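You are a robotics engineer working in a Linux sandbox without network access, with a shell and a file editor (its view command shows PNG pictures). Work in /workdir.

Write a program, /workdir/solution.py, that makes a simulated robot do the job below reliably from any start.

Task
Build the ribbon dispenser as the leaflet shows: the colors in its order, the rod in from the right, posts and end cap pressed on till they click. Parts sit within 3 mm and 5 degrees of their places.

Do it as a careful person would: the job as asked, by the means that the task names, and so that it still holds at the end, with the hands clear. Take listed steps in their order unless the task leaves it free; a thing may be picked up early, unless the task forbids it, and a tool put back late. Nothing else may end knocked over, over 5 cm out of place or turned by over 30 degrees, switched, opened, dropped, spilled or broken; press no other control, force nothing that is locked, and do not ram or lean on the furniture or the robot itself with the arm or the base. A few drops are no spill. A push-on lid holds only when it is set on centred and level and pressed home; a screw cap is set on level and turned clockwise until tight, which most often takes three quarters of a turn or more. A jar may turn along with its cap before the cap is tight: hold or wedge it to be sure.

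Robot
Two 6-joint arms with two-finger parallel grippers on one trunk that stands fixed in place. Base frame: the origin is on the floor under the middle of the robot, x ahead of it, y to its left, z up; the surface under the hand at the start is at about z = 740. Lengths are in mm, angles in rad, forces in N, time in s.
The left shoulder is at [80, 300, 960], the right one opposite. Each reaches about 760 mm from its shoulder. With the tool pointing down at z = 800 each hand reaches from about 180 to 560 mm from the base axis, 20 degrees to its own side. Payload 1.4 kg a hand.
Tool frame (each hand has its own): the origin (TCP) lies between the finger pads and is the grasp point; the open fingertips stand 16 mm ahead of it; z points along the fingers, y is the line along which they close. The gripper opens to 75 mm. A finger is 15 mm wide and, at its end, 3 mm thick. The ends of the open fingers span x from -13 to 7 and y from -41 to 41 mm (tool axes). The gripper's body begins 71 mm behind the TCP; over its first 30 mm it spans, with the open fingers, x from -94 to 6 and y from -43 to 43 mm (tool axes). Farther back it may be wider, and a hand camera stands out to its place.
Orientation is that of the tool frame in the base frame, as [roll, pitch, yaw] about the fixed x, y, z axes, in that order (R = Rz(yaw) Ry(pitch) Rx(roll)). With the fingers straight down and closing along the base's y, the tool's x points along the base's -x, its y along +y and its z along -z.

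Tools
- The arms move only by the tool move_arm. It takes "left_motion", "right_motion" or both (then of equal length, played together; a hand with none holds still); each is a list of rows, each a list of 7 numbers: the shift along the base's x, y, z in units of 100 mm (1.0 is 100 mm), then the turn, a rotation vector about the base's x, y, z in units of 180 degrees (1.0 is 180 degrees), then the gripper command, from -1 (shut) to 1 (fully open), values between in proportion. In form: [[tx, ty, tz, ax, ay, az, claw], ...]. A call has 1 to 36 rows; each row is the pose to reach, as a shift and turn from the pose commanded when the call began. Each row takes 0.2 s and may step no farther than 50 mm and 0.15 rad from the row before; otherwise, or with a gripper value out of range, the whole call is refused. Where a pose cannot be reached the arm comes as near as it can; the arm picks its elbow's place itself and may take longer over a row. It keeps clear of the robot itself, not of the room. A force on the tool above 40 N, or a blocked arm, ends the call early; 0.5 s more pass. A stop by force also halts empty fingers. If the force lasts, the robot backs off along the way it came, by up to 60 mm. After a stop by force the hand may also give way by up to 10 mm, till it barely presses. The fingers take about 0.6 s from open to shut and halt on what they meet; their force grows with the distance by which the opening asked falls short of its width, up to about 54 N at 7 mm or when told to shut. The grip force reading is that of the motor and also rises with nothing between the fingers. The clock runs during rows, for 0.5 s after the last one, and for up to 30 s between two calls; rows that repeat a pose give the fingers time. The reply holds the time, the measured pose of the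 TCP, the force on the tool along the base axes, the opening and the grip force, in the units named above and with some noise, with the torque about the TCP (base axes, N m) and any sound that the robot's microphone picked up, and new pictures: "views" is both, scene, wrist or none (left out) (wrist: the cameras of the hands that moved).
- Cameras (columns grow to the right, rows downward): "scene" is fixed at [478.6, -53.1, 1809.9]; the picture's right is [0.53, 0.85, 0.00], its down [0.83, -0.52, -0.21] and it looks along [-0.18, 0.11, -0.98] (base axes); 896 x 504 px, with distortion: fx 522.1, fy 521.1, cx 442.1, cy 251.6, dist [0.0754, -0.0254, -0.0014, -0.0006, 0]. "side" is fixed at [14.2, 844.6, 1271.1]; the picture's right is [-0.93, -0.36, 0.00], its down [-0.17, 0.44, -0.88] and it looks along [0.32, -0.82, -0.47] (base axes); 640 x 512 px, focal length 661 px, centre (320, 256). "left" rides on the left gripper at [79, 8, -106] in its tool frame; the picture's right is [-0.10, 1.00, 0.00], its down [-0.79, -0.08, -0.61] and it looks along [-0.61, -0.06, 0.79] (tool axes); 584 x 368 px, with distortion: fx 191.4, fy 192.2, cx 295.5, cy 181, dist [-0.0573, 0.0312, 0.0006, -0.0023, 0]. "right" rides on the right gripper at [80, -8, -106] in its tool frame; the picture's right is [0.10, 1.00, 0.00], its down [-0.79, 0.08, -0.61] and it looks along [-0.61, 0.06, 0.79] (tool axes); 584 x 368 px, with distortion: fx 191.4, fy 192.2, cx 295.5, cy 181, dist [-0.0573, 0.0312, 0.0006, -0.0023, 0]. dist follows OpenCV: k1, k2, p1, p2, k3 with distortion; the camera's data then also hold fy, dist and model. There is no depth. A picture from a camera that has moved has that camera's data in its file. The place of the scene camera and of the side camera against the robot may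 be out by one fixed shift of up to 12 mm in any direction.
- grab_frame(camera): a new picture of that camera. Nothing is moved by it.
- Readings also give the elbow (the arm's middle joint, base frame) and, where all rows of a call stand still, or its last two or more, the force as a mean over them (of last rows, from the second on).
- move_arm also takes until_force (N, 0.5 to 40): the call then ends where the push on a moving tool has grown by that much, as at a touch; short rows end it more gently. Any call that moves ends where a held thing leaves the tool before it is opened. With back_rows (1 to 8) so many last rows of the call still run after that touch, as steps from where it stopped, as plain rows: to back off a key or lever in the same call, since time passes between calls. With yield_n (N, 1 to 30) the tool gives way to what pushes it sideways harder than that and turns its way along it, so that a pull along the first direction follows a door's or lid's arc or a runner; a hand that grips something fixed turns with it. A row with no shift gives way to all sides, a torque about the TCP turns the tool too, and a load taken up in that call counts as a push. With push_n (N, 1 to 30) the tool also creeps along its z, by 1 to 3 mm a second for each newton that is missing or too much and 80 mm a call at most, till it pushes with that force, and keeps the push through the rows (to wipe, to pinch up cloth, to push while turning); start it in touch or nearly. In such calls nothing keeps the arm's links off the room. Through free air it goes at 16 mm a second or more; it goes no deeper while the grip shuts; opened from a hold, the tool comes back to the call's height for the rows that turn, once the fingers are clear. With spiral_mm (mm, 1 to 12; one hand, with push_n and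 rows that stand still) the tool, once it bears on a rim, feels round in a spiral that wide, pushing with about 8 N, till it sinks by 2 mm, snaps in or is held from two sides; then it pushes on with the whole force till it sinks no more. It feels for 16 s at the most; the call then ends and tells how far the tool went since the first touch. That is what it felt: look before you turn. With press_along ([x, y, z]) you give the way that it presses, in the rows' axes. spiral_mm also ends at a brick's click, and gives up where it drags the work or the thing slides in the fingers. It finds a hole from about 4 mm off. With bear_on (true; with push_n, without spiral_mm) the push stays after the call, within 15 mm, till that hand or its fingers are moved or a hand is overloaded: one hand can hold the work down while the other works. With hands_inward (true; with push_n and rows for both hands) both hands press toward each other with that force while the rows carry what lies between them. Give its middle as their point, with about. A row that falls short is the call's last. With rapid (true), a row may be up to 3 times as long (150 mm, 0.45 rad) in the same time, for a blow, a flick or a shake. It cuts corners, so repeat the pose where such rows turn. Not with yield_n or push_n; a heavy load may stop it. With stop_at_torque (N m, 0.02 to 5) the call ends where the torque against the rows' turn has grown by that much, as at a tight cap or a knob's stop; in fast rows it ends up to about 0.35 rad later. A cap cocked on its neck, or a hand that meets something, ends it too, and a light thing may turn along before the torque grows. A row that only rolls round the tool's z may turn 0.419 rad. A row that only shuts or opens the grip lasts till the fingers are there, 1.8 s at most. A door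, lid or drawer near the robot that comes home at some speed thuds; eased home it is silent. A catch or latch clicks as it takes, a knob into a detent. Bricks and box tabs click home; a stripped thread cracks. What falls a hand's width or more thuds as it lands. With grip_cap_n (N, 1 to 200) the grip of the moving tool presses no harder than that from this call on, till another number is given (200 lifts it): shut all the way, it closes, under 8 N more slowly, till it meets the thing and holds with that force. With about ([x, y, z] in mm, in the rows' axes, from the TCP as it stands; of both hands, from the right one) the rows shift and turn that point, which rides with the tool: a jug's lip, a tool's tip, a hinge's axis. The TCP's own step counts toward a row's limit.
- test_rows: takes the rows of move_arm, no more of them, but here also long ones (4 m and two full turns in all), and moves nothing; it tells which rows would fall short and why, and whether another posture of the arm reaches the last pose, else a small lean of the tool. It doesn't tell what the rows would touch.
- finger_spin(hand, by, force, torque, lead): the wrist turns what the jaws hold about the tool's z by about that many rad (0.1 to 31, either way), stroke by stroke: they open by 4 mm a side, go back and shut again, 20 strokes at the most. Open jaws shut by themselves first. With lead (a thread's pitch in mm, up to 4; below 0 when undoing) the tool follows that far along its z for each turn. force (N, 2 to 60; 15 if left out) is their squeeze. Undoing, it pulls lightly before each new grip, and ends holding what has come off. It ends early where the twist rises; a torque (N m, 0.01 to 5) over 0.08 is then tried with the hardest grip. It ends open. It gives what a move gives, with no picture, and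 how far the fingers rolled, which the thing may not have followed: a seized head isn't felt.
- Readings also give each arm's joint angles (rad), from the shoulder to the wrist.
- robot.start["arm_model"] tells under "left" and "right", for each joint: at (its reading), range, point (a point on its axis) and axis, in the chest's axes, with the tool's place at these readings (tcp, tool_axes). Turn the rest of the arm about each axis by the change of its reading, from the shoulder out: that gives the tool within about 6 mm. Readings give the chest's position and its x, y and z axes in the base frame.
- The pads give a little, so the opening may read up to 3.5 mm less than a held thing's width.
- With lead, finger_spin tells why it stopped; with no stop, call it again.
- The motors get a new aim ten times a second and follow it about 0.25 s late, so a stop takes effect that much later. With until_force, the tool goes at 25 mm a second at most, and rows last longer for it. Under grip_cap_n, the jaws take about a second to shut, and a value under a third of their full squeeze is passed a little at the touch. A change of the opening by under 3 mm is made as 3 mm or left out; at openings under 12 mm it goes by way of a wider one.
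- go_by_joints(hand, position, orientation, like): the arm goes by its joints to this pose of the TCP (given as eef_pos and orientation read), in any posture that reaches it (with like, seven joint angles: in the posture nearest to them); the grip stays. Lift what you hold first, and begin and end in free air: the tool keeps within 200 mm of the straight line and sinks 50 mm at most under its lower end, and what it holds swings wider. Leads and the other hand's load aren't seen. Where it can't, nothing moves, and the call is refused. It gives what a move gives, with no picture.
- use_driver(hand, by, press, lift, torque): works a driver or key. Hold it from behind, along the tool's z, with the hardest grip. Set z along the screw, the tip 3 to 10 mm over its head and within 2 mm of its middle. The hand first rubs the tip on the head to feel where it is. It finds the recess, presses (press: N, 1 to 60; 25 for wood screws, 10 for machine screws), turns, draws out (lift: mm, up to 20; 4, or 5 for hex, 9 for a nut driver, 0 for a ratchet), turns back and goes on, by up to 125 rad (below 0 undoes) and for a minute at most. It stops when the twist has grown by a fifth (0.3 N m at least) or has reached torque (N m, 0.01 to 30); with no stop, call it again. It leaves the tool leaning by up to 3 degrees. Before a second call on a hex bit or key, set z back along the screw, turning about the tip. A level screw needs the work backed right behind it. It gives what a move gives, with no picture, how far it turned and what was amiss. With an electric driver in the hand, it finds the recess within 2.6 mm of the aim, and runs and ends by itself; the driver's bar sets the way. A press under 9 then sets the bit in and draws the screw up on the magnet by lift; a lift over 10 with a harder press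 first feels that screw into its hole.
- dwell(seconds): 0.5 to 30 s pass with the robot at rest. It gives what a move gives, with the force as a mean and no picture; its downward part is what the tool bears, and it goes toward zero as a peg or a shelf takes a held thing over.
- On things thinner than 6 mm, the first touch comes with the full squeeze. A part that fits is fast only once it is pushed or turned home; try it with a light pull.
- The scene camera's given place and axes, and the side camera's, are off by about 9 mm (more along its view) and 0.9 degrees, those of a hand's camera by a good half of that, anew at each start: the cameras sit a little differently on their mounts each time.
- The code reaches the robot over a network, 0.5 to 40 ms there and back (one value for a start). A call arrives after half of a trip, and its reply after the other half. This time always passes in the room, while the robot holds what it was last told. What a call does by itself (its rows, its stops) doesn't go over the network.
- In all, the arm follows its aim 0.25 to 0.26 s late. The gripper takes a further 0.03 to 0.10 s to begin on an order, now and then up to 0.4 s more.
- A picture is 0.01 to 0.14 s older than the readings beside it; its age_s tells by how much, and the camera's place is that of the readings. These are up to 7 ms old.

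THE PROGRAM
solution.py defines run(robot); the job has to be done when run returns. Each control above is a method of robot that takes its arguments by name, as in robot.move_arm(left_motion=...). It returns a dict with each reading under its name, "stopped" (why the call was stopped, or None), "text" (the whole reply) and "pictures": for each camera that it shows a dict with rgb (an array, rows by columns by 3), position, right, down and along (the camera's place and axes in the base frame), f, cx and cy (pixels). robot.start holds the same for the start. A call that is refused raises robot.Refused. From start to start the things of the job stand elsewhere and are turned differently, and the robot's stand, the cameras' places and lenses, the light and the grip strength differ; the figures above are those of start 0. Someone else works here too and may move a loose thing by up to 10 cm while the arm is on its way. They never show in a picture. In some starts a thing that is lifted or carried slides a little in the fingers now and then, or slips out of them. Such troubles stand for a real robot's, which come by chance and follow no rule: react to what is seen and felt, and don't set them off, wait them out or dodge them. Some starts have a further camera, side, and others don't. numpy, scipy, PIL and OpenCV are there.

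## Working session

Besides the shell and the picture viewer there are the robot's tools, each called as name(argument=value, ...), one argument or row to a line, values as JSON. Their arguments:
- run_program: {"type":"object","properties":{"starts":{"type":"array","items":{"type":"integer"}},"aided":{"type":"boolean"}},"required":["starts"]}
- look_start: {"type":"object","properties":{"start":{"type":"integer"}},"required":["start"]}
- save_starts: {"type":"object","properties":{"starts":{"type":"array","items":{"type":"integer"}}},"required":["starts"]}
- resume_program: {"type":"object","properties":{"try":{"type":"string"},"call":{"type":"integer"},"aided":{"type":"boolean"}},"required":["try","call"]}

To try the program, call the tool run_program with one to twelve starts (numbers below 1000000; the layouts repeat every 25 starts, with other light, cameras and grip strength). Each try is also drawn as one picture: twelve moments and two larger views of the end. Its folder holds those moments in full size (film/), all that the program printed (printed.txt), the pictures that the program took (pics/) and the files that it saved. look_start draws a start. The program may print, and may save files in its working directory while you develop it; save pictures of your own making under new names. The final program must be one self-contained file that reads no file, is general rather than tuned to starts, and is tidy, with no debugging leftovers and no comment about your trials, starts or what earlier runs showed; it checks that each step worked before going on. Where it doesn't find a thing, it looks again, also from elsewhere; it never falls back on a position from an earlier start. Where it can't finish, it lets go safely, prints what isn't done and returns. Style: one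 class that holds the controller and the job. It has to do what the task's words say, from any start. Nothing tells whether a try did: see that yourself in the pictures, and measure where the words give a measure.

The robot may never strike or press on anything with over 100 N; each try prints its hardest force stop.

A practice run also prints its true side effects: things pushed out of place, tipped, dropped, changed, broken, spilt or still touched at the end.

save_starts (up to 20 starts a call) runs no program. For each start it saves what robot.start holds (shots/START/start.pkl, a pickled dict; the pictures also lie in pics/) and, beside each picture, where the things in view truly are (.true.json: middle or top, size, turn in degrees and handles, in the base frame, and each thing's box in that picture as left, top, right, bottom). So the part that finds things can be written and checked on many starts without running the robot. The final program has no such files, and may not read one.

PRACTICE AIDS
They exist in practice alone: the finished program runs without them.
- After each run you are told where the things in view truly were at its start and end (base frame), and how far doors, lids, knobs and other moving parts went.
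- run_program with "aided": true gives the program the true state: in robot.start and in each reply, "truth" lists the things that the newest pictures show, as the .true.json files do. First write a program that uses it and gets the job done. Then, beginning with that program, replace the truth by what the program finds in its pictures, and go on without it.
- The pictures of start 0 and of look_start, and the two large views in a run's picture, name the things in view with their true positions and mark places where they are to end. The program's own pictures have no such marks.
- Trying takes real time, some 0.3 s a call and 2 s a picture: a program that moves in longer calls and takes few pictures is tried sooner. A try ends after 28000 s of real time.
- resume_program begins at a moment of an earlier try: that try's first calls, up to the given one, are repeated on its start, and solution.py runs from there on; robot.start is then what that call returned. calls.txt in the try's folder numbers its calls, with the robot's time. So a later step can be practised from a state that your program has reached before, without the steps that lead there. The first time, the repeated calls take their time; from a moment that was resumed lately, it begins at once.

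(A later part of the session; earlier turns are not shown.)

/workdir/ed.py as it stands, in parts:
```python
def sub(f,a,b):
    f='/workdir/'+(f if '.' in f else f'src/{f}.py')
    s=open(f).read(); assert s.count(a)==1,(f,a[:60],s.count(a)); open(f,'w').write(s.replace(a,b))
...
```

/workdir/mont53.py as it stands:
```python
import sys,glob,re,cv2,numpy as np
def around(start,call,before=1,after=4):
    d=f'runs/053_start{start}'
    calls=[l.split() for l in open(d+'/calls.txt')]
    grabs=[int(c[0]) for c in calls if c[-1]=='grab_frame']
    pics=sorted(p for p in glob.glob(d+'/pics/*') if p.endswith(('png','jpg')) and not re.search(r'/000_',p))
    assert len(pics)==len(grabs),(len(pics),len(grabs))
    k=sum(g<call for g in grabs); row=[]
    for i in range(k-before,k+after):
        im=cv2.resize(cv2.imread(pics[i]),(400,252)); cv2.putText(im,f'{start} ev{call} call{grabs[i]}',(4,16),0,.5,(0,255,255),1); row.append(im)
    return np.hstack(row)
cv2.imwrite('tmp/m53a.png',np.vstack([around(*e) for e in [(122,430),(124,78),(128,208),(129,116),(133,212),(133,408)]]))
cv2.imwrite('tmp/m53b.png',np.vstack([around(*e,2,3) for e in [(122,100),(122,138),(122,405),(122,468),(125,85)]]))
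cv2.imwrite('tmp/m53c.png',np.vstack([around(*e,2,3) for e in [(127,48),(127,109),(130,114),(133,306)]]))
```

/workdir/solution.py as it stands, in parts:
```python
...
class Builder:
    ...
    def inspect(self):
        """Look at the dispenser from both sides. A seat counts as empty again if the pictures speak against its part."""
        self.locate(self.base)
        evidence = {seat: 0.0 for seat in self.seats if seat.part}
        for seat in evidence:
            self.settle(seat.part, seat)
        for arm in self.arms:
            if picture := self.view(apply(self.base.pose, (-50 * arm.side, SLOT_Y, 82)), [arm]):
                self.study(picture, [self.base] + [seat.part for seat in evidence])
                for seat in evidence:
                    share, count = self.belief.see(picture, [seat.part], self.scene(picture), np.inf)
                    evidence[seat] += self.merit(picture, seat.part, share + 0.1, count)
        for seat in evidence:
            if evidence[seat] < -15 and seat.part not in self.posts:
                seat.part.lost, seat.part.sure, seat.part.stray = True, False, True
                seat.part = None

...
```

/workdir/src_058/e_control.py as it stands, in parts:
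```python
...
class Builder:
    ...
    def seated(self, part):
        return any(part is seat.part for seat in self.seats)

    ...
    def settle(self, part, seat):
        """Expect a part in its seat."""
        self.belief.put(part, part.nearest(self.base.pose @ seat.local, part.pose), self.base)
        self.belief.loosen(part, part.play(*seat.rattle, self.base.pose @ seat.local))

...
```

View /workdir/tmp/m156.png

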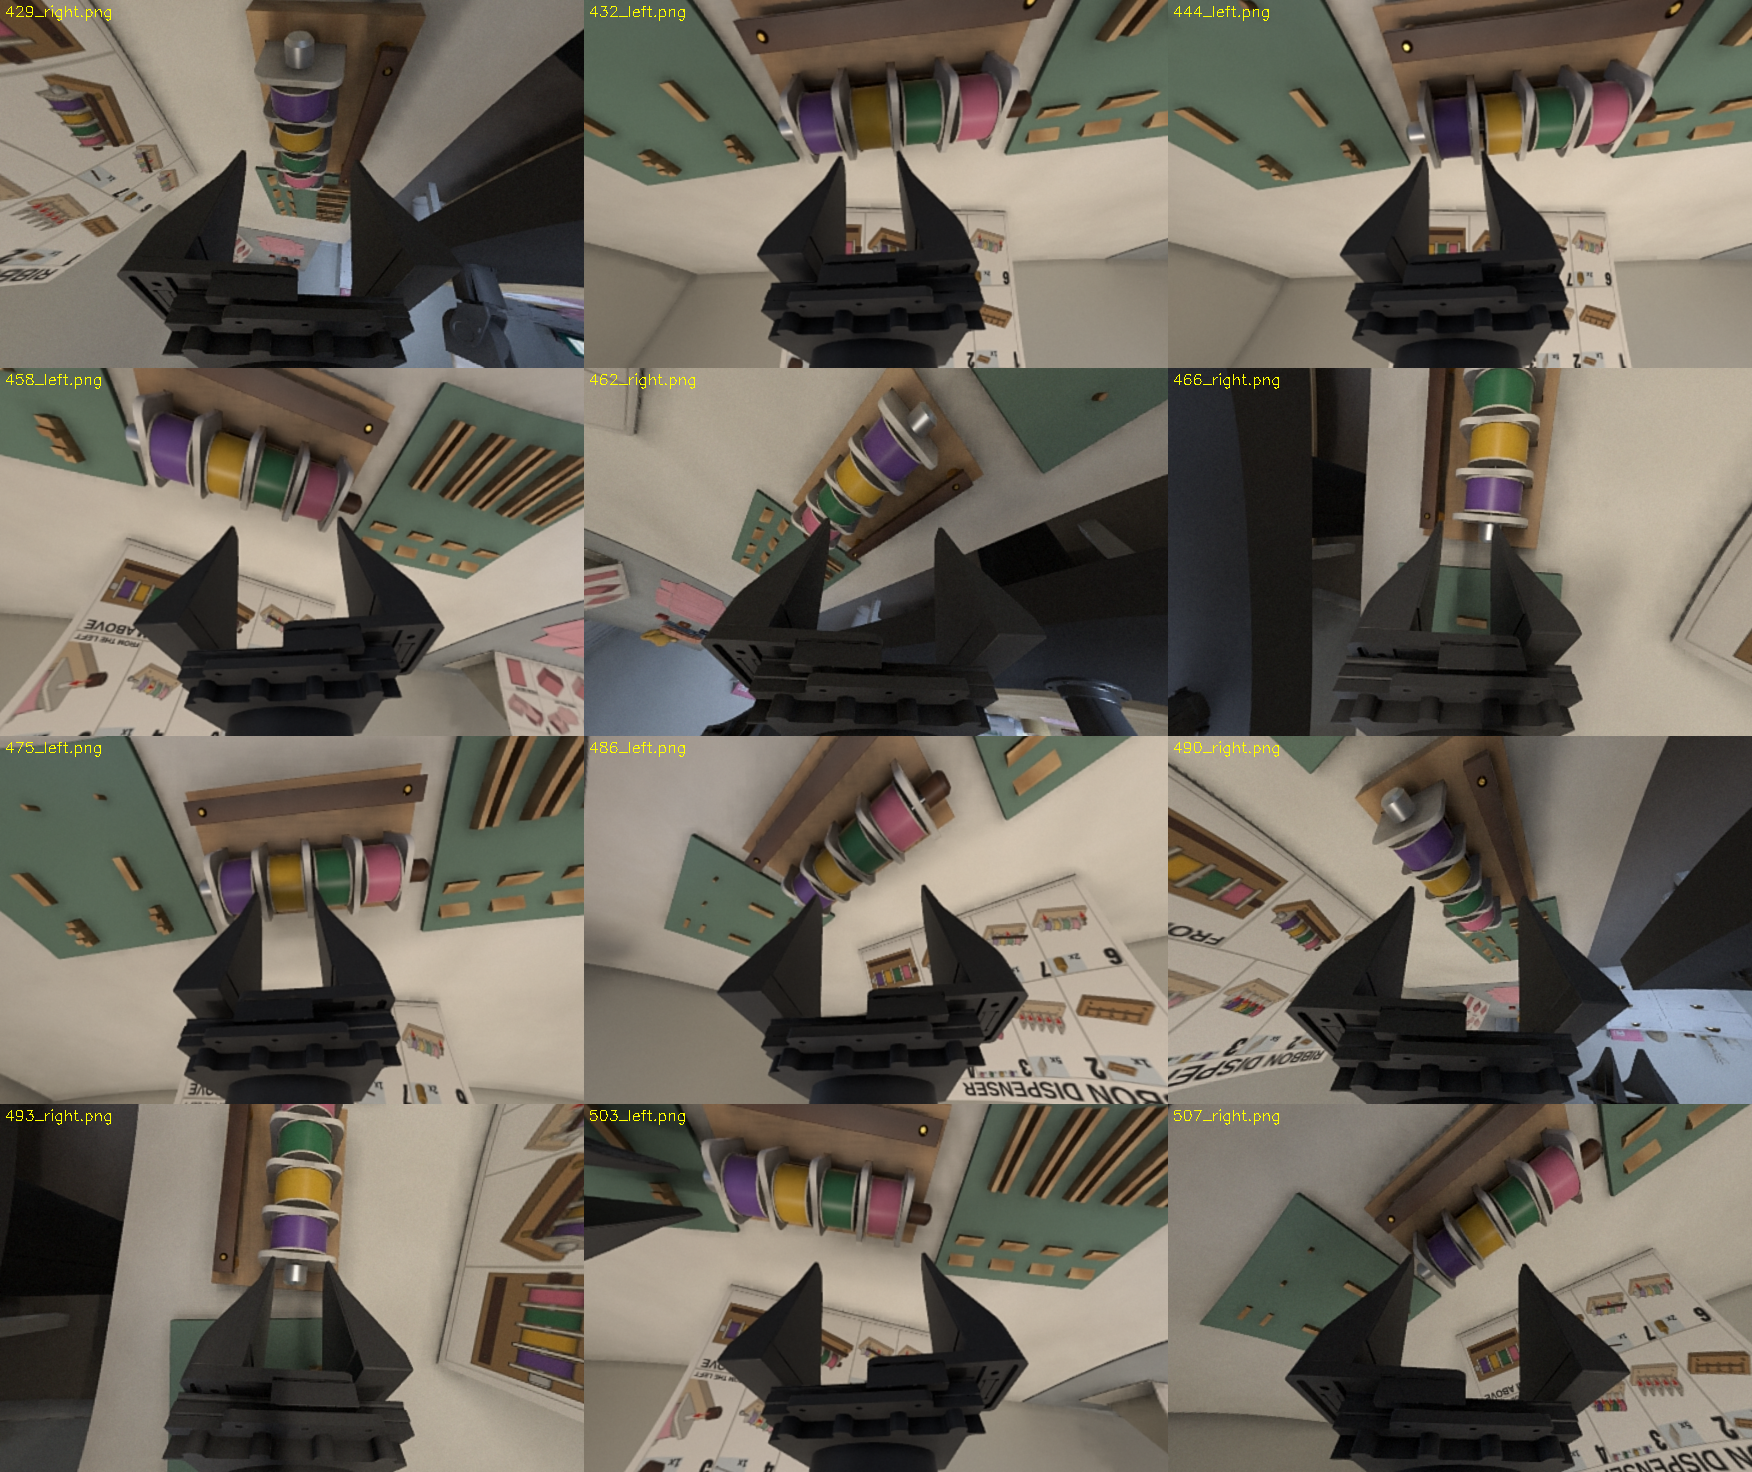

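```bash
cd /workdir && for d in runs/05[0-6]_start*; do [ -f $d/log.txt ] && echo "$d $(grep 'misfit rod' $d/log.txt | tail -1 | cut -c1-110) | $(grep 'misfit end cap' $d/log.txt | tail -1| cut -c1-60)"; done; cat head.txt; grep -n "^def rod" -A25 src/*.py | cut -c1-200
```

```text
runs/050_start110     misfit rod [ 0. -0.  0.] [0. 0. 0.] doubt [3.  0.4 0.2 0.  0.1 0.2] |     misfit end cap [ 1.3 -0.7 -0.1] [ 0.  -0.1 -0. ] doubt [
runs/050_start115     misfit rod [-0. -0.  0.] [0. 0. 0.] doubt [3.  0.4 0.2 0.  0.1 0.2] |     misfit end cap [ 2.1 -0.2 -0.5] [-0.  -1.3  0.7] doubt [
runs/050_start121     misfit rod [-0.8 -0.1  0. ] [ 0. -0. -0.] doubt [1.3 0.5 0.3 0.  0.2 0.2] |     misfit end cap [-0.8 -1.   0. ] [ 0.  -0.2 -0. ] doubt [
runs/051_start110     misfit rod [-0.   0.1  0. ] [-0.  0. -0.] doubt [1.1 0.3 0.2 0.  0.1 0.1] |     misfit end cap [ 1.3 -0.2 -0.1] [ 0.  0. -0.] doubt [0.8
runs/051_start112     misfit rod [-1.8  0.  -0. ] [-0.  0. -0.] doubt [1.6 0.4 0.2 0.  0.1 0.1] |     misfit end cap [-0.6 -0.1 -0. ] [-0. -0. -0.] doubt [0.8
runs/051_start115     misfit rod [ 0. -0.  0.] [0. 0. 0.] doubt [3.  0.4 0.2 0.  0.1 0.2] |     misfit end cap [ 0.8 -0.1 -0.1] [-0.  -0.1 -0. ] doubt [
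runs/051_start118     misfit rod [-0.3  0.1  0. ] [ 0.  0. -0.] doubt [1.3 0.4 0.2 0.  0.1 0.1] |     misfit end cap [ 1.2 -0.3  0. ] [-0.  -0.1 -0. ] doubt [
runs/052_start110     misfit rod [-0.5 -0.1 -0. ] [ 0.  0. -0.] doubt [1.2 0.4 0.2 0.  0.1 0.1] |     misfit end cap [ 1.3 -0.3 -0.1] [ 0.  -0.1 -0. ] doubt [
runs/052_start112     misfit rod [ 0. -0. -0.] [0. 0. 0.] doubt [3.  0.4 0.2 0.  0.1 0.1] |     misfit end cap [1.4 0.2 0. ] [-0.   0.1  0. ] doubt [0.7
runs/052_start113     misfit rod [1.6 0.1 0. ] [0. 0. 0.] doubt [1.2 0.4 0.2 0.  0.1 0.1] |     misfit end cap [1.1 0.5 0.1] [0.  0.1 0. ] doubt [0.7 0.
runs/052_start115     misfit rod [-0. -0. -0.] [0. 0. 0.] doubt [3.  0.4 0.2 0.  0.1 0.1] |     misfit end cap [ 1.   0.3 -0. ] [-0.  -0.1 -0. ] doubt [
runs/052_start118     misfit rod [-1.2 -0.1 -0. ] [ 0.  0. -0.] doubt [1.1 0.4 0.2 0.  0.1 0.1] |     misfit end cap [0.8 0.5 0.2] [0. 0. 0.] doubt [0.6 0.4 0
runs/052_start121     misfit rod [0. 0. 0.] [0. 0. 0.] doubt [3.  0.4 0.2 0.  0.2 0.2] |     misfit end cap [ 1.4  0.3 -0. ] [-0.   0.1 -0. ] doubt [
runs/054_start120     misfit rod [-0.3 -0.1 -0. ] [-0.  0. -0.] doubt [1.1 0.4 0.2 0.  0.1 0.1] |     misfit end cap [0.3 0.2 0. ] [-0.  0.  0.] doubt [0.7 0.
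runs/054_start128     misfit rod [ 0.8  0.  -0. ] [-0.  0. -0.] doubt [1.1 0.4 0.2 0.  0.1 0.1] |     misfit end cap [1.8 0.4 0.1] [ 0.  0. -0.] doubt [0.8 0.
runs/054_start131     misfit rod [ 0.7  0.1 -0. ] [-0. -0.  0.] doubt [1.  0.4 0.2 0.  0.1 0.1] |     misfit end cap [ 0.7 -0.1 -0. ] [ 0. -0.  0.] doubt [0.8
runs/054_start132     misfit rod [ 0.8 -0.1 -0. ] [-0. -0. -0.] doubt [1.  0.4 0.2 0.  0.1 0.1] |     misfit end cap [ 1.2 -0.2 -0.1] [ 0. -0. -0.] doubt [0.8
runs/054_start21     misfit rod [ 1.   0.1 -0. ] [-0. -0.  0.] doubt [1.2 0.4 0.2 0.  0.1 0.1] |     misfit end cap [ 1.1 -0.1 -0.1] [0. 0. 0.] doubt [0.7 0.
runs/054_start3     misfit rod [ 1.4 -0.   0. ] [ 0. -0.  0.] doubt [1.2 0.4 0.2 0.  0.1 0.1] |     misfit end cap [ 1.5 -0.4  0.1] [-0.   0.1  0. ] doubt [
runs/055_start112     misfit rod [ 0. -0. -0.] [0. 0. 0.] doubt [3.  0.4 0.2 0.  0.1 0.1] |     misfit end cap [ 0.8 -0.  -0. ] [-0. -0. -0.] doubt [0.9
runs/055_start128     misfit rod [ 0. -0.  0.] [0. 0. 0.] doubt [3.  0.4 0.2 0.  0.1 0.1] |     misfit end cap [1.5 0.4 0. ] [ 0.  0. -0.] doubt [0.6 0.
runs/055_start131     misfit rod [-0.1 -0.   0. ] [ 0. -0.  0.] doubt [1.3 0.4 0.2 0.  0.1 0.1] |     misfit end cap [ 0.4 -0.4 -0. ] [-0.  0.  0.] doubt [0.8
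runs/055_start21     misfit rod [ 0.4  0.1 -0. ] [-0. -0.  0.] doubt [1.2 0.4 0.2 0.  0.1 0.1] |     misfit end cap [0.5 0.2 0. ] [-0.  0.  0.] doubt [0.7 0.
runs/055_start9     misfit rod [-1.   0.2  0. ] [ 0. -0.  0.] doubt [1.1 0.4 0.2 0.  0.1 0.1] |     misfit end cap [ 1.3 -0.2 -0.1] [ 0.  -0.   0.1] doubt [
runs/056_start131     misfit rod [-0.1  0.1 -0. ] [-0. -0.  0.] doubt [1.  0.4 0.2 0.  0.1 0.1] |     misfit end cap [ 1.  -0.4 -0.1] [-0. -0.  0.] doubt [0.8
"""Builds the ribbon dispenser that the leaflet shows.

The steps: turn the base to face the robot; stand five dividers in its slots; lay the spools between them in the leaflet's
order of colours; slide the rod in from the right; press the end cap on from the left; press on both posts; lay the bar over them.

The arms are soft and their readings are some millimetres and degrees off. So shapes of the parts are fitted to the edges in
each picture, and one filter keeps track of the parts, the cameras and the arms' faults. Each step is checked by sight, by the
fingers' opening, by feel or by the click, and is done again if it has failed. `Builder` holds the controller and the job.

Lengths are in mm, forces in N and angles in rad, unless a name or a note says degrees. A frame is a 4 x 4 matrix.
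"""
src/b_shapes.py:131:def rod_shape():
src/b_shapes.py-132-    shaft = lathe([(-ROD_HALF, 0.9), (-ROD_HALF + 6, ROD_R), (HEAD_FROM, ROD_R)], "steel", axis=0)
src/b_shapes.py-133-    shaft.core, shaft.girth = np.array([[(-ROD_HALF + 4, 0, 0), (HEAD_FROM - 3, 0, 0)]]), ROD_R
src/b_shapes.py-134-    return [shaft, lathe([(HEAD_FROM, HEAD_R), (ROD_HALF, HEAD_R)], "steel", axis=0)]
src/b_shapes.py-135-
src/b_shapes.py-136-
src/b_shapes.py-137-def cap_shape():
src/b_shapes.py-138-    return [lathe([(-CAP_HALF, 8.1), (-CAP_HALF + 3.8, CAP_R), (CAP_HALF, CAP_R)], "walnut", axis=0),
src/b_shapes.py-139-            lathe([(0, 4.3), (CAP_HALF + 0.05, 4.3)], "bore", axis=0, trust=0.3)]
src/b_shapes.py-140-
src/b_shapes.py-141-
src/b_shapes.py-142-def post_shape():
src/b_shapes.py-143-    return [lathe([(-POST_HALF, POST_R), (POST_BEVEL, POST_R)], "brass"),
src/b_shapes.py-144-            lathe([(POST_BEVEL, 3.0), (POST_HALF - 4, 3.0), (POST_HALF, 1.2)], "brass", sides=12),
src/b_shapes.py-145-            lathe([(-POST_HALF - 0.05, 4.3), (0, 4.3)], "bore", trust=0.3, sides=12)]
src/b_shapes.py-146-
src/b_shapes.py-147-
src/b_shapes.py-148-def bar_shape():
src/b_shapes.py-149-    x, y, z = BAR_HALF
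src/b_shapes.py-150-    return [box((-x, x), (-y, y), (-z, z), "varnish")] + [
src/b_shapes.py-151-        lathe([(-z - 0.05, 3.5), (z + 0.05, 3.5)], "bore", (u, 0, 0), trust=0.5, sides=12) for u in PEG_X]
src/b_shapes.py-152-
src/b_shapes.py-153-
src/b_shapes.py-154-def plate():
src/b_shapes.py-155-    return box(about(0, 2 * BOARD_HALF[0]), about(0, 2 * BOARD_HALF[1]), (0, BOARD_TOP), "felt")
src/b_shapes.py-156-
--
src/b_shapes.py:165:def rod_board_shape():
src/b_shapes.py-166-    solids = [plate()]
src/b_shapes.py-167-    solids += [box(about(x, 10.0), about(BAR_REST[1], 40.0), (BOARD_TOP, 16), "holder", 0.5) for x in (-60, 60)]
src/b_shapes.py-168-    for x in (-70, 50):
src/b_shapes.py-169-        solids.append(box(about(x, 10.0), about(ROD_REST[1], 40.0), (BOARD_TOP, 20), "holder", 0.5))
src/b_shapes.py-170-        solids += [box(about(x, 10.0), about(ROD_REST[1] + s * 7.8, 8.8), (20, 25), "holder", 0.5) for s in (-1, 1)]
src/b_shapes.py-171-    solids += [box(about(CAP_REST[0], 30.0), about(STUD_Y + s * 12.0, 6.0), (BOARD_TOP, 13), "holder", 0.5) for s in (-1, 1)]
src/b_shapes.py-172-    solids += [lathe([(BOARD_TOP, 2.3), (16, 2.3)], "holder", (x, STUD_Y, 0), trust=0.5, sides=12) for x in STUD_X]
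src/b_shapes.py-173-    return solids
src/b_shapes.py-174-
src/b_shapes.py-175-
src/b_shapes.py-176-def on_sheet(u, v):
src/b_shapes.py-177-    """The point of the leaning leaflet that lies u to the right of its middle and v up from its foot."""
src/b_shapes.py-178-    return np.stack(np.broadcast_arrays(u, v * np.cos(SHEET_LEAN), v * np.sin(SHEET_LEAN)), -1)
src/b_shapes.py-179-
src/b_shapes.py-180-
src/b_shapes.py-181-def leaflet_shape():
src/b_shapes.py-182-    marks = np.linspace(-3, SHEET_HEIGHT + 10, 13)
src/b_shapes.py-183-    return [Solid([on_sheet(u, v) + (0, y, 0) for u, v, y in grid((-SHEET_HALF - 5, SHEET_HALF + 5), band, (0, 5))], "unknown", 0.0)
src/b_shapes.py-184-            for band in zip(marks, marks[1:])]
src/b_shapes.py-185-
src/b_shapes.py-186-
src/b_shapes.py-187-def trunk_shape():
src/b_shapes.py-188-    return [box((-100, 172), (-440, 440), (780, 872), "unknown", 0.0)] + [
src/b_shapes.py-189-        lathe([(860, 55.0), (1020, 55.0)], "unknown", (60, y, 0), trust=0.0, sides=12) for y in (-300, 300)]
src/b_shapes.py-190-
--
src/c_wparts.py:102:def rod():
src/c_wparts.py-103-    return Part("rod", rod_shape(), [turned(EY, -2.4)], EX, (), [hold for across in (EY, -EY) for hold in grips(
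src/c_wparts.py-104-        (99, 0, 0), across, 22, [9, 11, 12.5], SLANTS) + grips((25, 0, 0), across, 6, [10, 12], SLANTS, 1)], glare=0.75)
src/c_wparts.py-105-
src/c_wparts.py-106-
src/c_wparts.py-107-def cap():
src/c_wparts.py-108-    return Part("end cap", cap_shape(), [UPRIGHT, turned(EY, 90), turned(EY, -90)], EX, (),
src/c_wparts.py-109-                grips((0, 0, 0), EY, 22, [8, 10, 11.5, 13]) + grips((0, 0, 0), EX, 22, [10], [0], 2) + grips((0, 0, 0), -EX, 22, [10], [0], 2),
src/c_wparts.py-110-                20, 0.5, mimics=[turned(EY, 180)])
src/c_wparts.py-111-
src/c_wparts.py-112-
src/c_wparts.py-113-def post():
src/c_wparts.py-114-    holds = grips((0, 0, -5), EY, 16, [8, 10, 12])
src/c_wparts.py-115-    for side in (-1, 1):
src/c_wparts.py-116-        for z, demerit in ((-11, 1.2), (1, 1.3)):
src/c_wparts.py-117-            holds += grips((0, 0, z), EY, 16, [11.5], range(-40, 41, 10), demerit, side * EX)
src/c_wparts.py-118-        holds += grips((0, 0, 0), side * EZ, 30, [9, 11], [0], 2, EX)
src/c_wparts.py-119-    return Part("post", post_shape(), [UPRIGHT, turned(EY, 90)], EZ, (), holds, 20, 0.3, mimics=[turned(EY, 180)])
src/c_wparts.py-120-
src/c_wparts.py-121-
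src/c_wparts.py-122-def bar():
src/c_wparts.py-123-    holds = grips((0, 0, 0), EY, 18, [8, 11, 13], SLANTS) + grips((30, 0, 0), EY, 18, [11, 13], SLANTS, 1.5)
src/c_wparts.py-124-    return Part("bar", bar_shape(), [UPRIGHT, turned(EX, 90)], None, [EX, EY, EZ], holds + grips((0, 0, 0), EZ, 9, [11], SLANTS, 2.1, EY))
src/c_wparts.py-125-
src/c_wparts.py-126-
src/c_wparts.py-127-class Seat:
```

```bash
cd /workdir && python3 -c "
import cv2,glob,numpy as np
p=sorted(glob.glob('runs/058_start156/pics/*.png'))[-19:-11]
ims=[cv2.resize(cv2.imread(x),(400,252)) for x in p]
for im,x in zip(ims,p): cv2.putText(im,x.split('/')[-1],(4,16),0,.5,(0,255,255),1)
cv2.imwrite('tmp/m156b.png',np.vstack([np.hstack(ims[i:i+4]) for i in range(0,8,4)]))
"
sed -e 's/053/058/' -e '/^cv2.imwrite/d' mont53.py > mont58.py
cat >> mont58.py <<'E'
cv2.imwrite('tmp/m58a.png',np.vstack([around(*e) for e in [(150,43),(150,179),(150,316),(152,192),(153,353)]]))
cv2.imwrite('tmp/m58b.png',np.vstack([around(*e,2,3) for e in [(150,129),(154,139),(162,97)]]))
E
python3 mont58.py; grep -n "def seated" -A4 src/*.py
```

```text
src/e_control.py:339:    def seated(self, part):
src/e_control.py-340-        return any(part is seat.part for seat in self.seats)
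src/e_control.py-341-
src/e_control.py-342-    def study(self, picture, focus=()):
src/e_control.py-343-        """Fit everything to a picture, what shows largest first, and check the parts in `focus`. Gives those of them that fail."""
```

View /workdir/tmp/m156b.png

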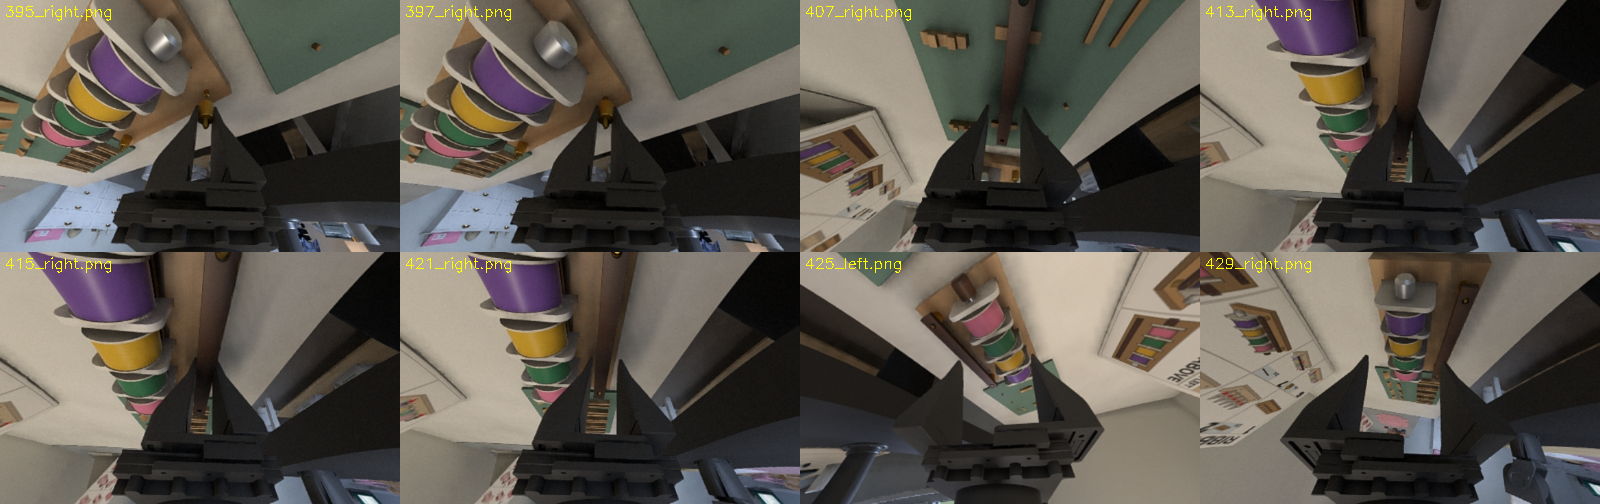

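View /workdir/tmp/m58a.png

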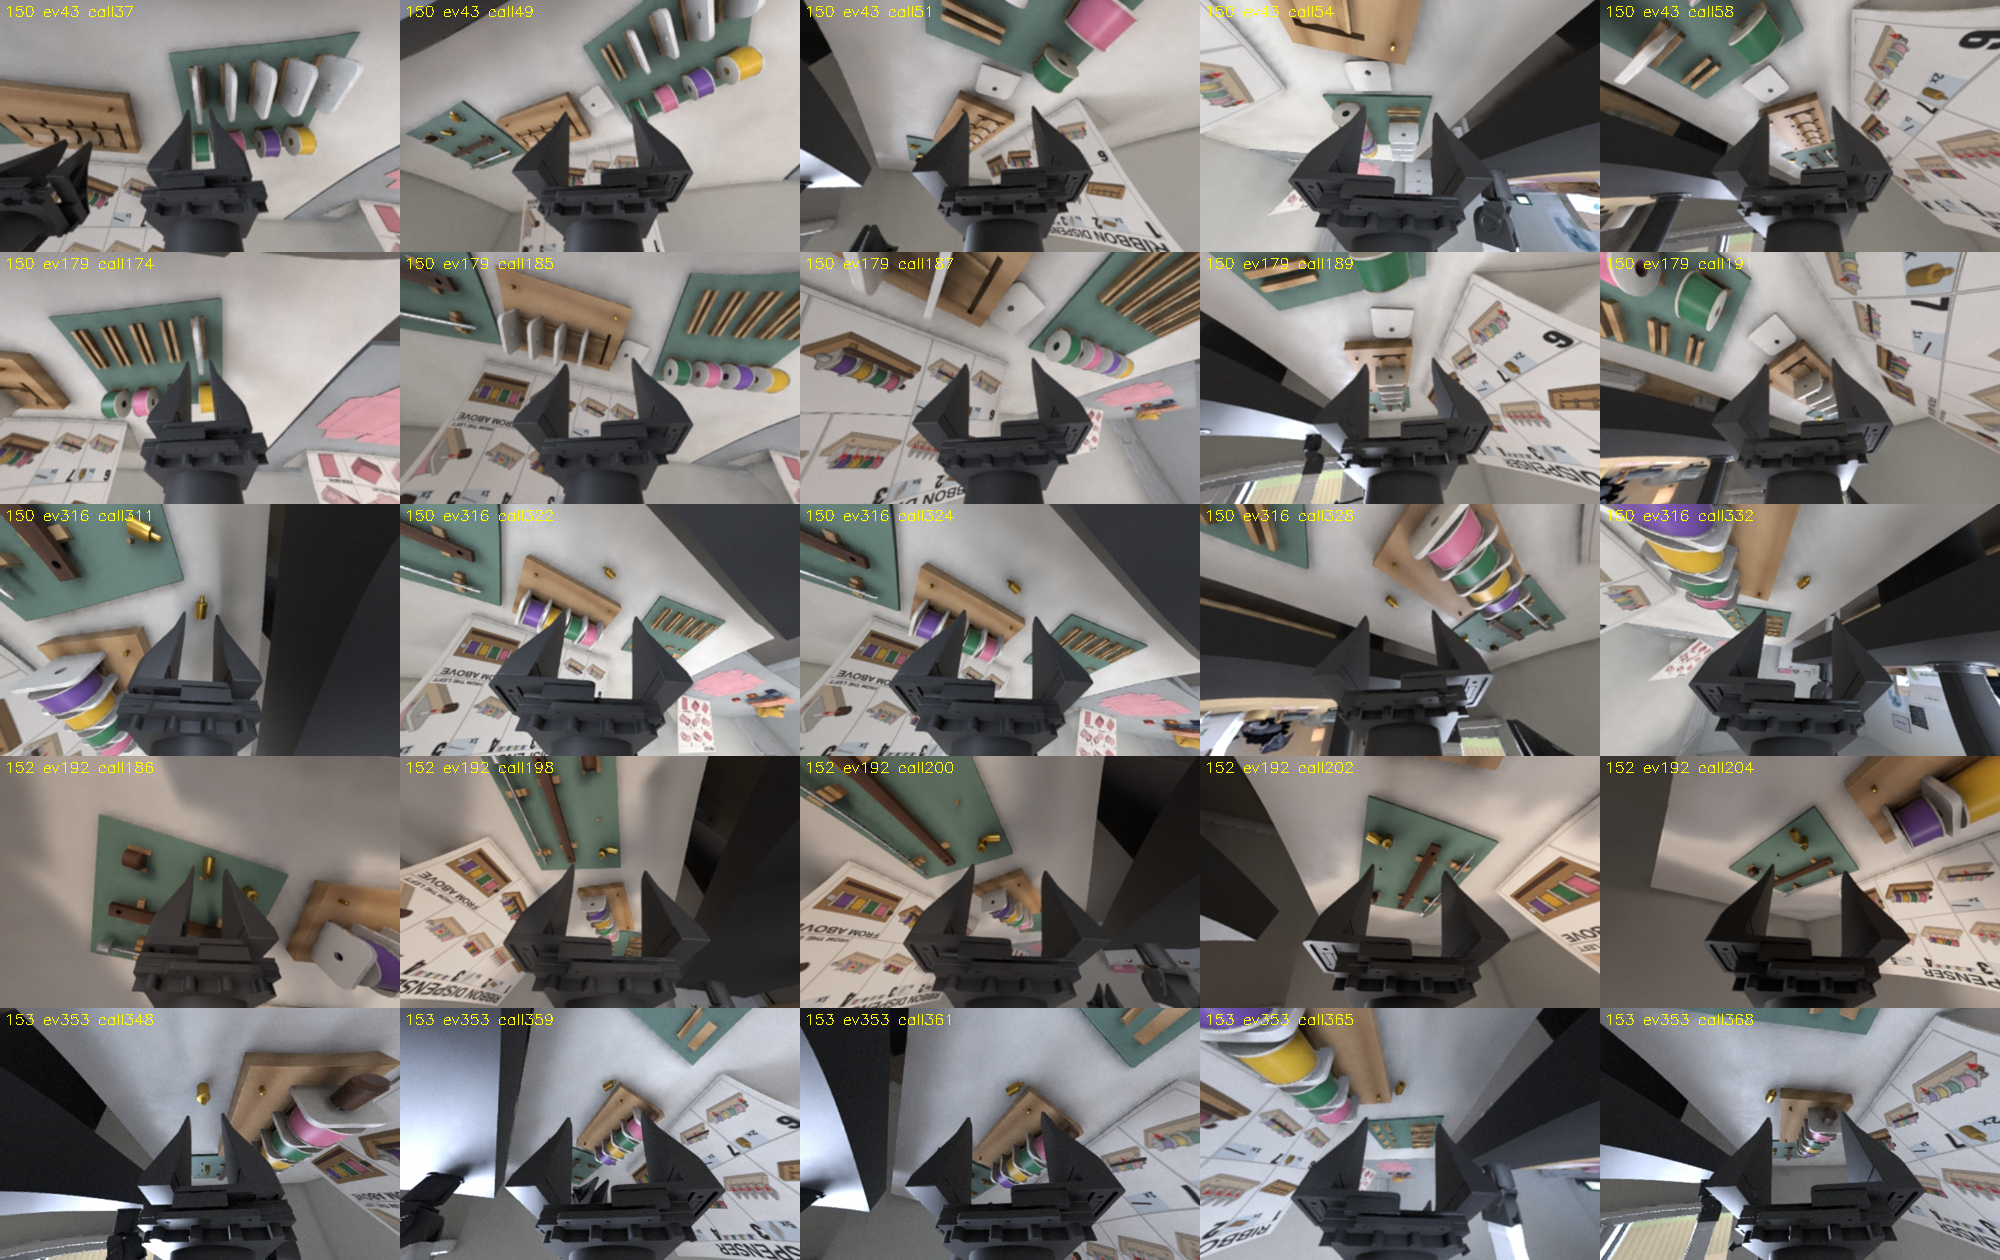

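```bash
cd /workdir && python3 - <<'E'
from ed import *
sub('f_job','''        """Look at the dispenser from both sides. A seat counts as empty again if the pictures speak against its part."""
''','''        """Look at the dispenser from both sides. A seat counts as empty again if the pictures speak against its part.

        Little of the rod shows, so an end cap that is seen in its place vouches for it.
        """
''')
sub('f_job','''        for seat in evidence:
            if evidence[seat] < -15 and seat.part not in self.posts:
''','''        for seat in reversed(evidence):
            if seat.part is self.rod and self.seated(self.cap):
                self.settle(self.rod, seat)
            elif evidence[seat] < -15 and seat.part not in self.posts:
''')
E
./final.sh && cp solution.py final_059.py && cp -r src src_059 && diff final_058.py solution.py; python3 --version; python3 -m pyflakes solution.py 2>&1 | head; sed -n 339,385p src/e_control.py; grep -n "def locate" -A28 src/e_control.py; grep -n "def reach" -A32 src/e_control.py
```

```text
2375c2375,2378
<         """Look at the dispenser from both sides. A seat counts as empty again if the pictures speak against its part."""
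---
>         """Look at the dispenser from both sides. A seat counts as empty again if the pictures speak against its part.
> 
>         Little of the rod shows, so an end cap that is seen in its place vouches for it.
>         """
2386,2387c2389,2392
<         for seat in evidence:
<             if evidence[seat] < -15 and seat.part not in self.posts:
---
>         for seat in reversed(evidence):
>             if seat.part is self.rod and self.seated(self.cap):
>                 self.settle(self.rod, seat)
>             elif evidence[seat] < -15 and seat.part not in self.posts:
Python 3.13.15
python3.13: No module named pyflakes
    def seated(self, part):
        return any(part is seat.part for seat in self.seats)

    def study(self, picture, focus=()):
        """Fit everything to a picture, what shows largest first, and check the parts in `focus`. Gives those of them that fail."""
        missed = []
        for part in sorted(self.parts, key=lambda part: (not part.level, not part.sure, -picture.extent(part))):
            known = part in self.things() and all(link.sure for link in part.line() if link in self.parts)
            if part in focus and not part.lost:
                missed += [] if self.check(picture, part) else [part]
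            elif known and not (part is self.rod and part.parent in self.arms):
                scene = self.scene(picture)
                share, count = self.belief.see(picture, [part], scene, 0.65)
                if part.level and share < 0.3 and count > 60 and self.belief.confirm(picture, part, scene, self.slack(part))[0] < 0.5:
                    self.find([picture], part, 20)
        self.confused |= any(arm.oddness() > self.credible for arm in self.arms)
        return missed

    def slack(self, part):
        """By how much a part may have shifted unseen. In their seats, the rod and the spools can only slide."""
        if part in (self.rod, *self.spools.values()) and self.seated(part):
            return part.play((5, 0.3, 0.3), 0.1, self.base.pose)
        return part.play((7, 7, 0.05), (0.01, 0.01, 3)) if part.level else part.play((5, 5, 2), (4, 4, 8))

    def look(self, arm, *focus):
        """Study a new picture of a hand's camera; the parts in `focus` have to be where they are believed to be."""
        picture = self.shoot(arm.camera)
        for part in self.study(picture, focus):
            raise Halt(f"the {part.name} is not where it was")
        for part in focus:
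            if part.stray and part.mimics:
                self.check_way_round(picture, part)

    def check_way_round(self, picture, part):
        """Take a part that has fallen to be turned end for end, if a picture clearly speaks for that."""
        before, merits = self.belief.copy(), []
        for turn in (np.eye(4), part.mimics[0]):
            self.belief.restore(before)
            self.belief.put(part, part.pose @ turn, part.parent)
            self.belief.loosen(part, part.play(0.5, 0.5))
            merits.append(self.merit(picture, part, *self.belief.see(picture, [part], self.scene(picture), limit=4.5)))
        if merits[1] > merits[0] + 15:
            raise Halt(f"the {part.name} is the other way round")
        self.belief.restore(before)

    def vantage(self, arm, points, far, subject=None, shun=(), partner=None):
        """The cost and the frame of the best place from which a hand's camera sees some points on a subject, so `far` away.
453:    def locate(self, part):
454-        """Make sure of where a part is, searching for it if it is lost."""
455-        search, part.refuted = self.pictures(np.r_[part.place[:2], TABLE + 10]), []
456-        for _ in range(10):
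457-            if part.lost and not any(self.find([picture], part) for picture in search):
458-                break
459-            if part.stray and not part.sure:
460-                self.pinpoint(part)
461-            elif not part.sure and (picture := self.view(part.place, subject=part)):
462-                self.study(picture, [part])
463-            elif not part.sure:
464-                self.park(*self.arms)
465-            if part.sure or self.seated(part):
466-                return
467-        raise Halt(f"the {part.name} is nowhere to be seen")
468-
469-    def stock(self, board, parts, places):
470-        """Expect parts at their places on a board."""
471-        for part, place in zip(parts, places):
472-            self.belief.put(part, board.pose @ frame(place), board)
473-            self.belief.loosen(part, part.play(0.5, 0.4))
474-            part.lost, part.sure = False, True
475-
476-    def survey(self):
477-        """Find the boards, the base and the leaflet, and read the colours."""
478-        self.stock(self.spool_board, self.dividers, [(x, RACK_Y, BOARD_TOP + DIVIDER_HALF[2]) for x in RACK_X])
479-        self.stock(self.rod_board, (self.rod, self.bar, self.cap), (ROD_REST, BAR_REST, CAP_REST))
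480-        drawn = np.array([[on_sheet(u + du, v + dv) for u, v in bay for du, dv in grid((-3, 0, 3), (-5, 0, 5))] for bay in SHEET_SPOOLS])
481-        nested = np.array([grid((x - 6, x, x + 6), (NEST_Y - 8, NEST_Y, NEST_Y + 8), [NEST_Z + 20]) for x in NEST_X])
523:    def reach(self, arm, part, hold, width, spare):
524-        """Bring the open fingers round a part; `hold` is the tool's frame in the part's. Gives the frame aimed at."""
525-        planned, ground = part.pose, self.ground(part)
526-        while spare > self.FREE_SPARE and ground.clearance((planned @ hold)[None], *hand_points(width, min(width + spare, 75)), TIGHT)[0] <= 0:
527-            spare -= 1
528-        self.shunned.append(planned @ hold)
529-        self.travel(arm, planned @ hold, width + spare)
530-        for _ in range(3):
531-            expected = inv(arm.pose) @ part.pose
532-            self.look(arm, part)
533-            moved = gap(planned, part.nearest(part.pose, planned))
534-            if np.linalg.norm(moved[:3]) > 15 or np.linalg.norm(moved[3:]) > 0.2:
535-                raise Halt(f"the {part.name} lies otherwise than was thought")
536-            M = part.nearest(part.pose, planned) @ hold
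537-            hover = shifted(M, EZ * (arm.place[2] - M[2, 3]))
538-            if np.linalg.norm(gap(expected, inv(arm.pose) @ part.pose)[:3]) < 5:
539-                break
540-            self.glide(arm, hover)
541-        lowest = min(self.ground(part).clearance(M[None], *hand_points(width, min(width + spare, 75)), TIGHT)[0] + 0.3, 2)
542-        for _ in range(3):
543-            near = shifted(M, 8 * EZ)
544-            self.follow(arm, self.line(arm, hover, 12) + self.line(arm, near, 12, hover) + self.line(arm, M, 4, near), False)
545-            if self.home_in(arm, M, (2.5, 2.5, 1.6), -max(lowest, 0.3)):
546-                return M
547-            hover = shifted(M, 14 * EZ)
548-        self.rise(arm)
549-        part.sure, arm.astray = self.seated(part), True
550-        raise Halt(f"the hand does not get to the {part.name}")
551-
552-    def clasp(self, arm, part, M, hold, width):
553-        """Close a hand that was sent to frame M on a part. Gives whether the fingers have the part's width between them."""
554-        self.grip(arm, 0)
555-        if held := width - 4.5 < arm.width < width + 2.5:
```

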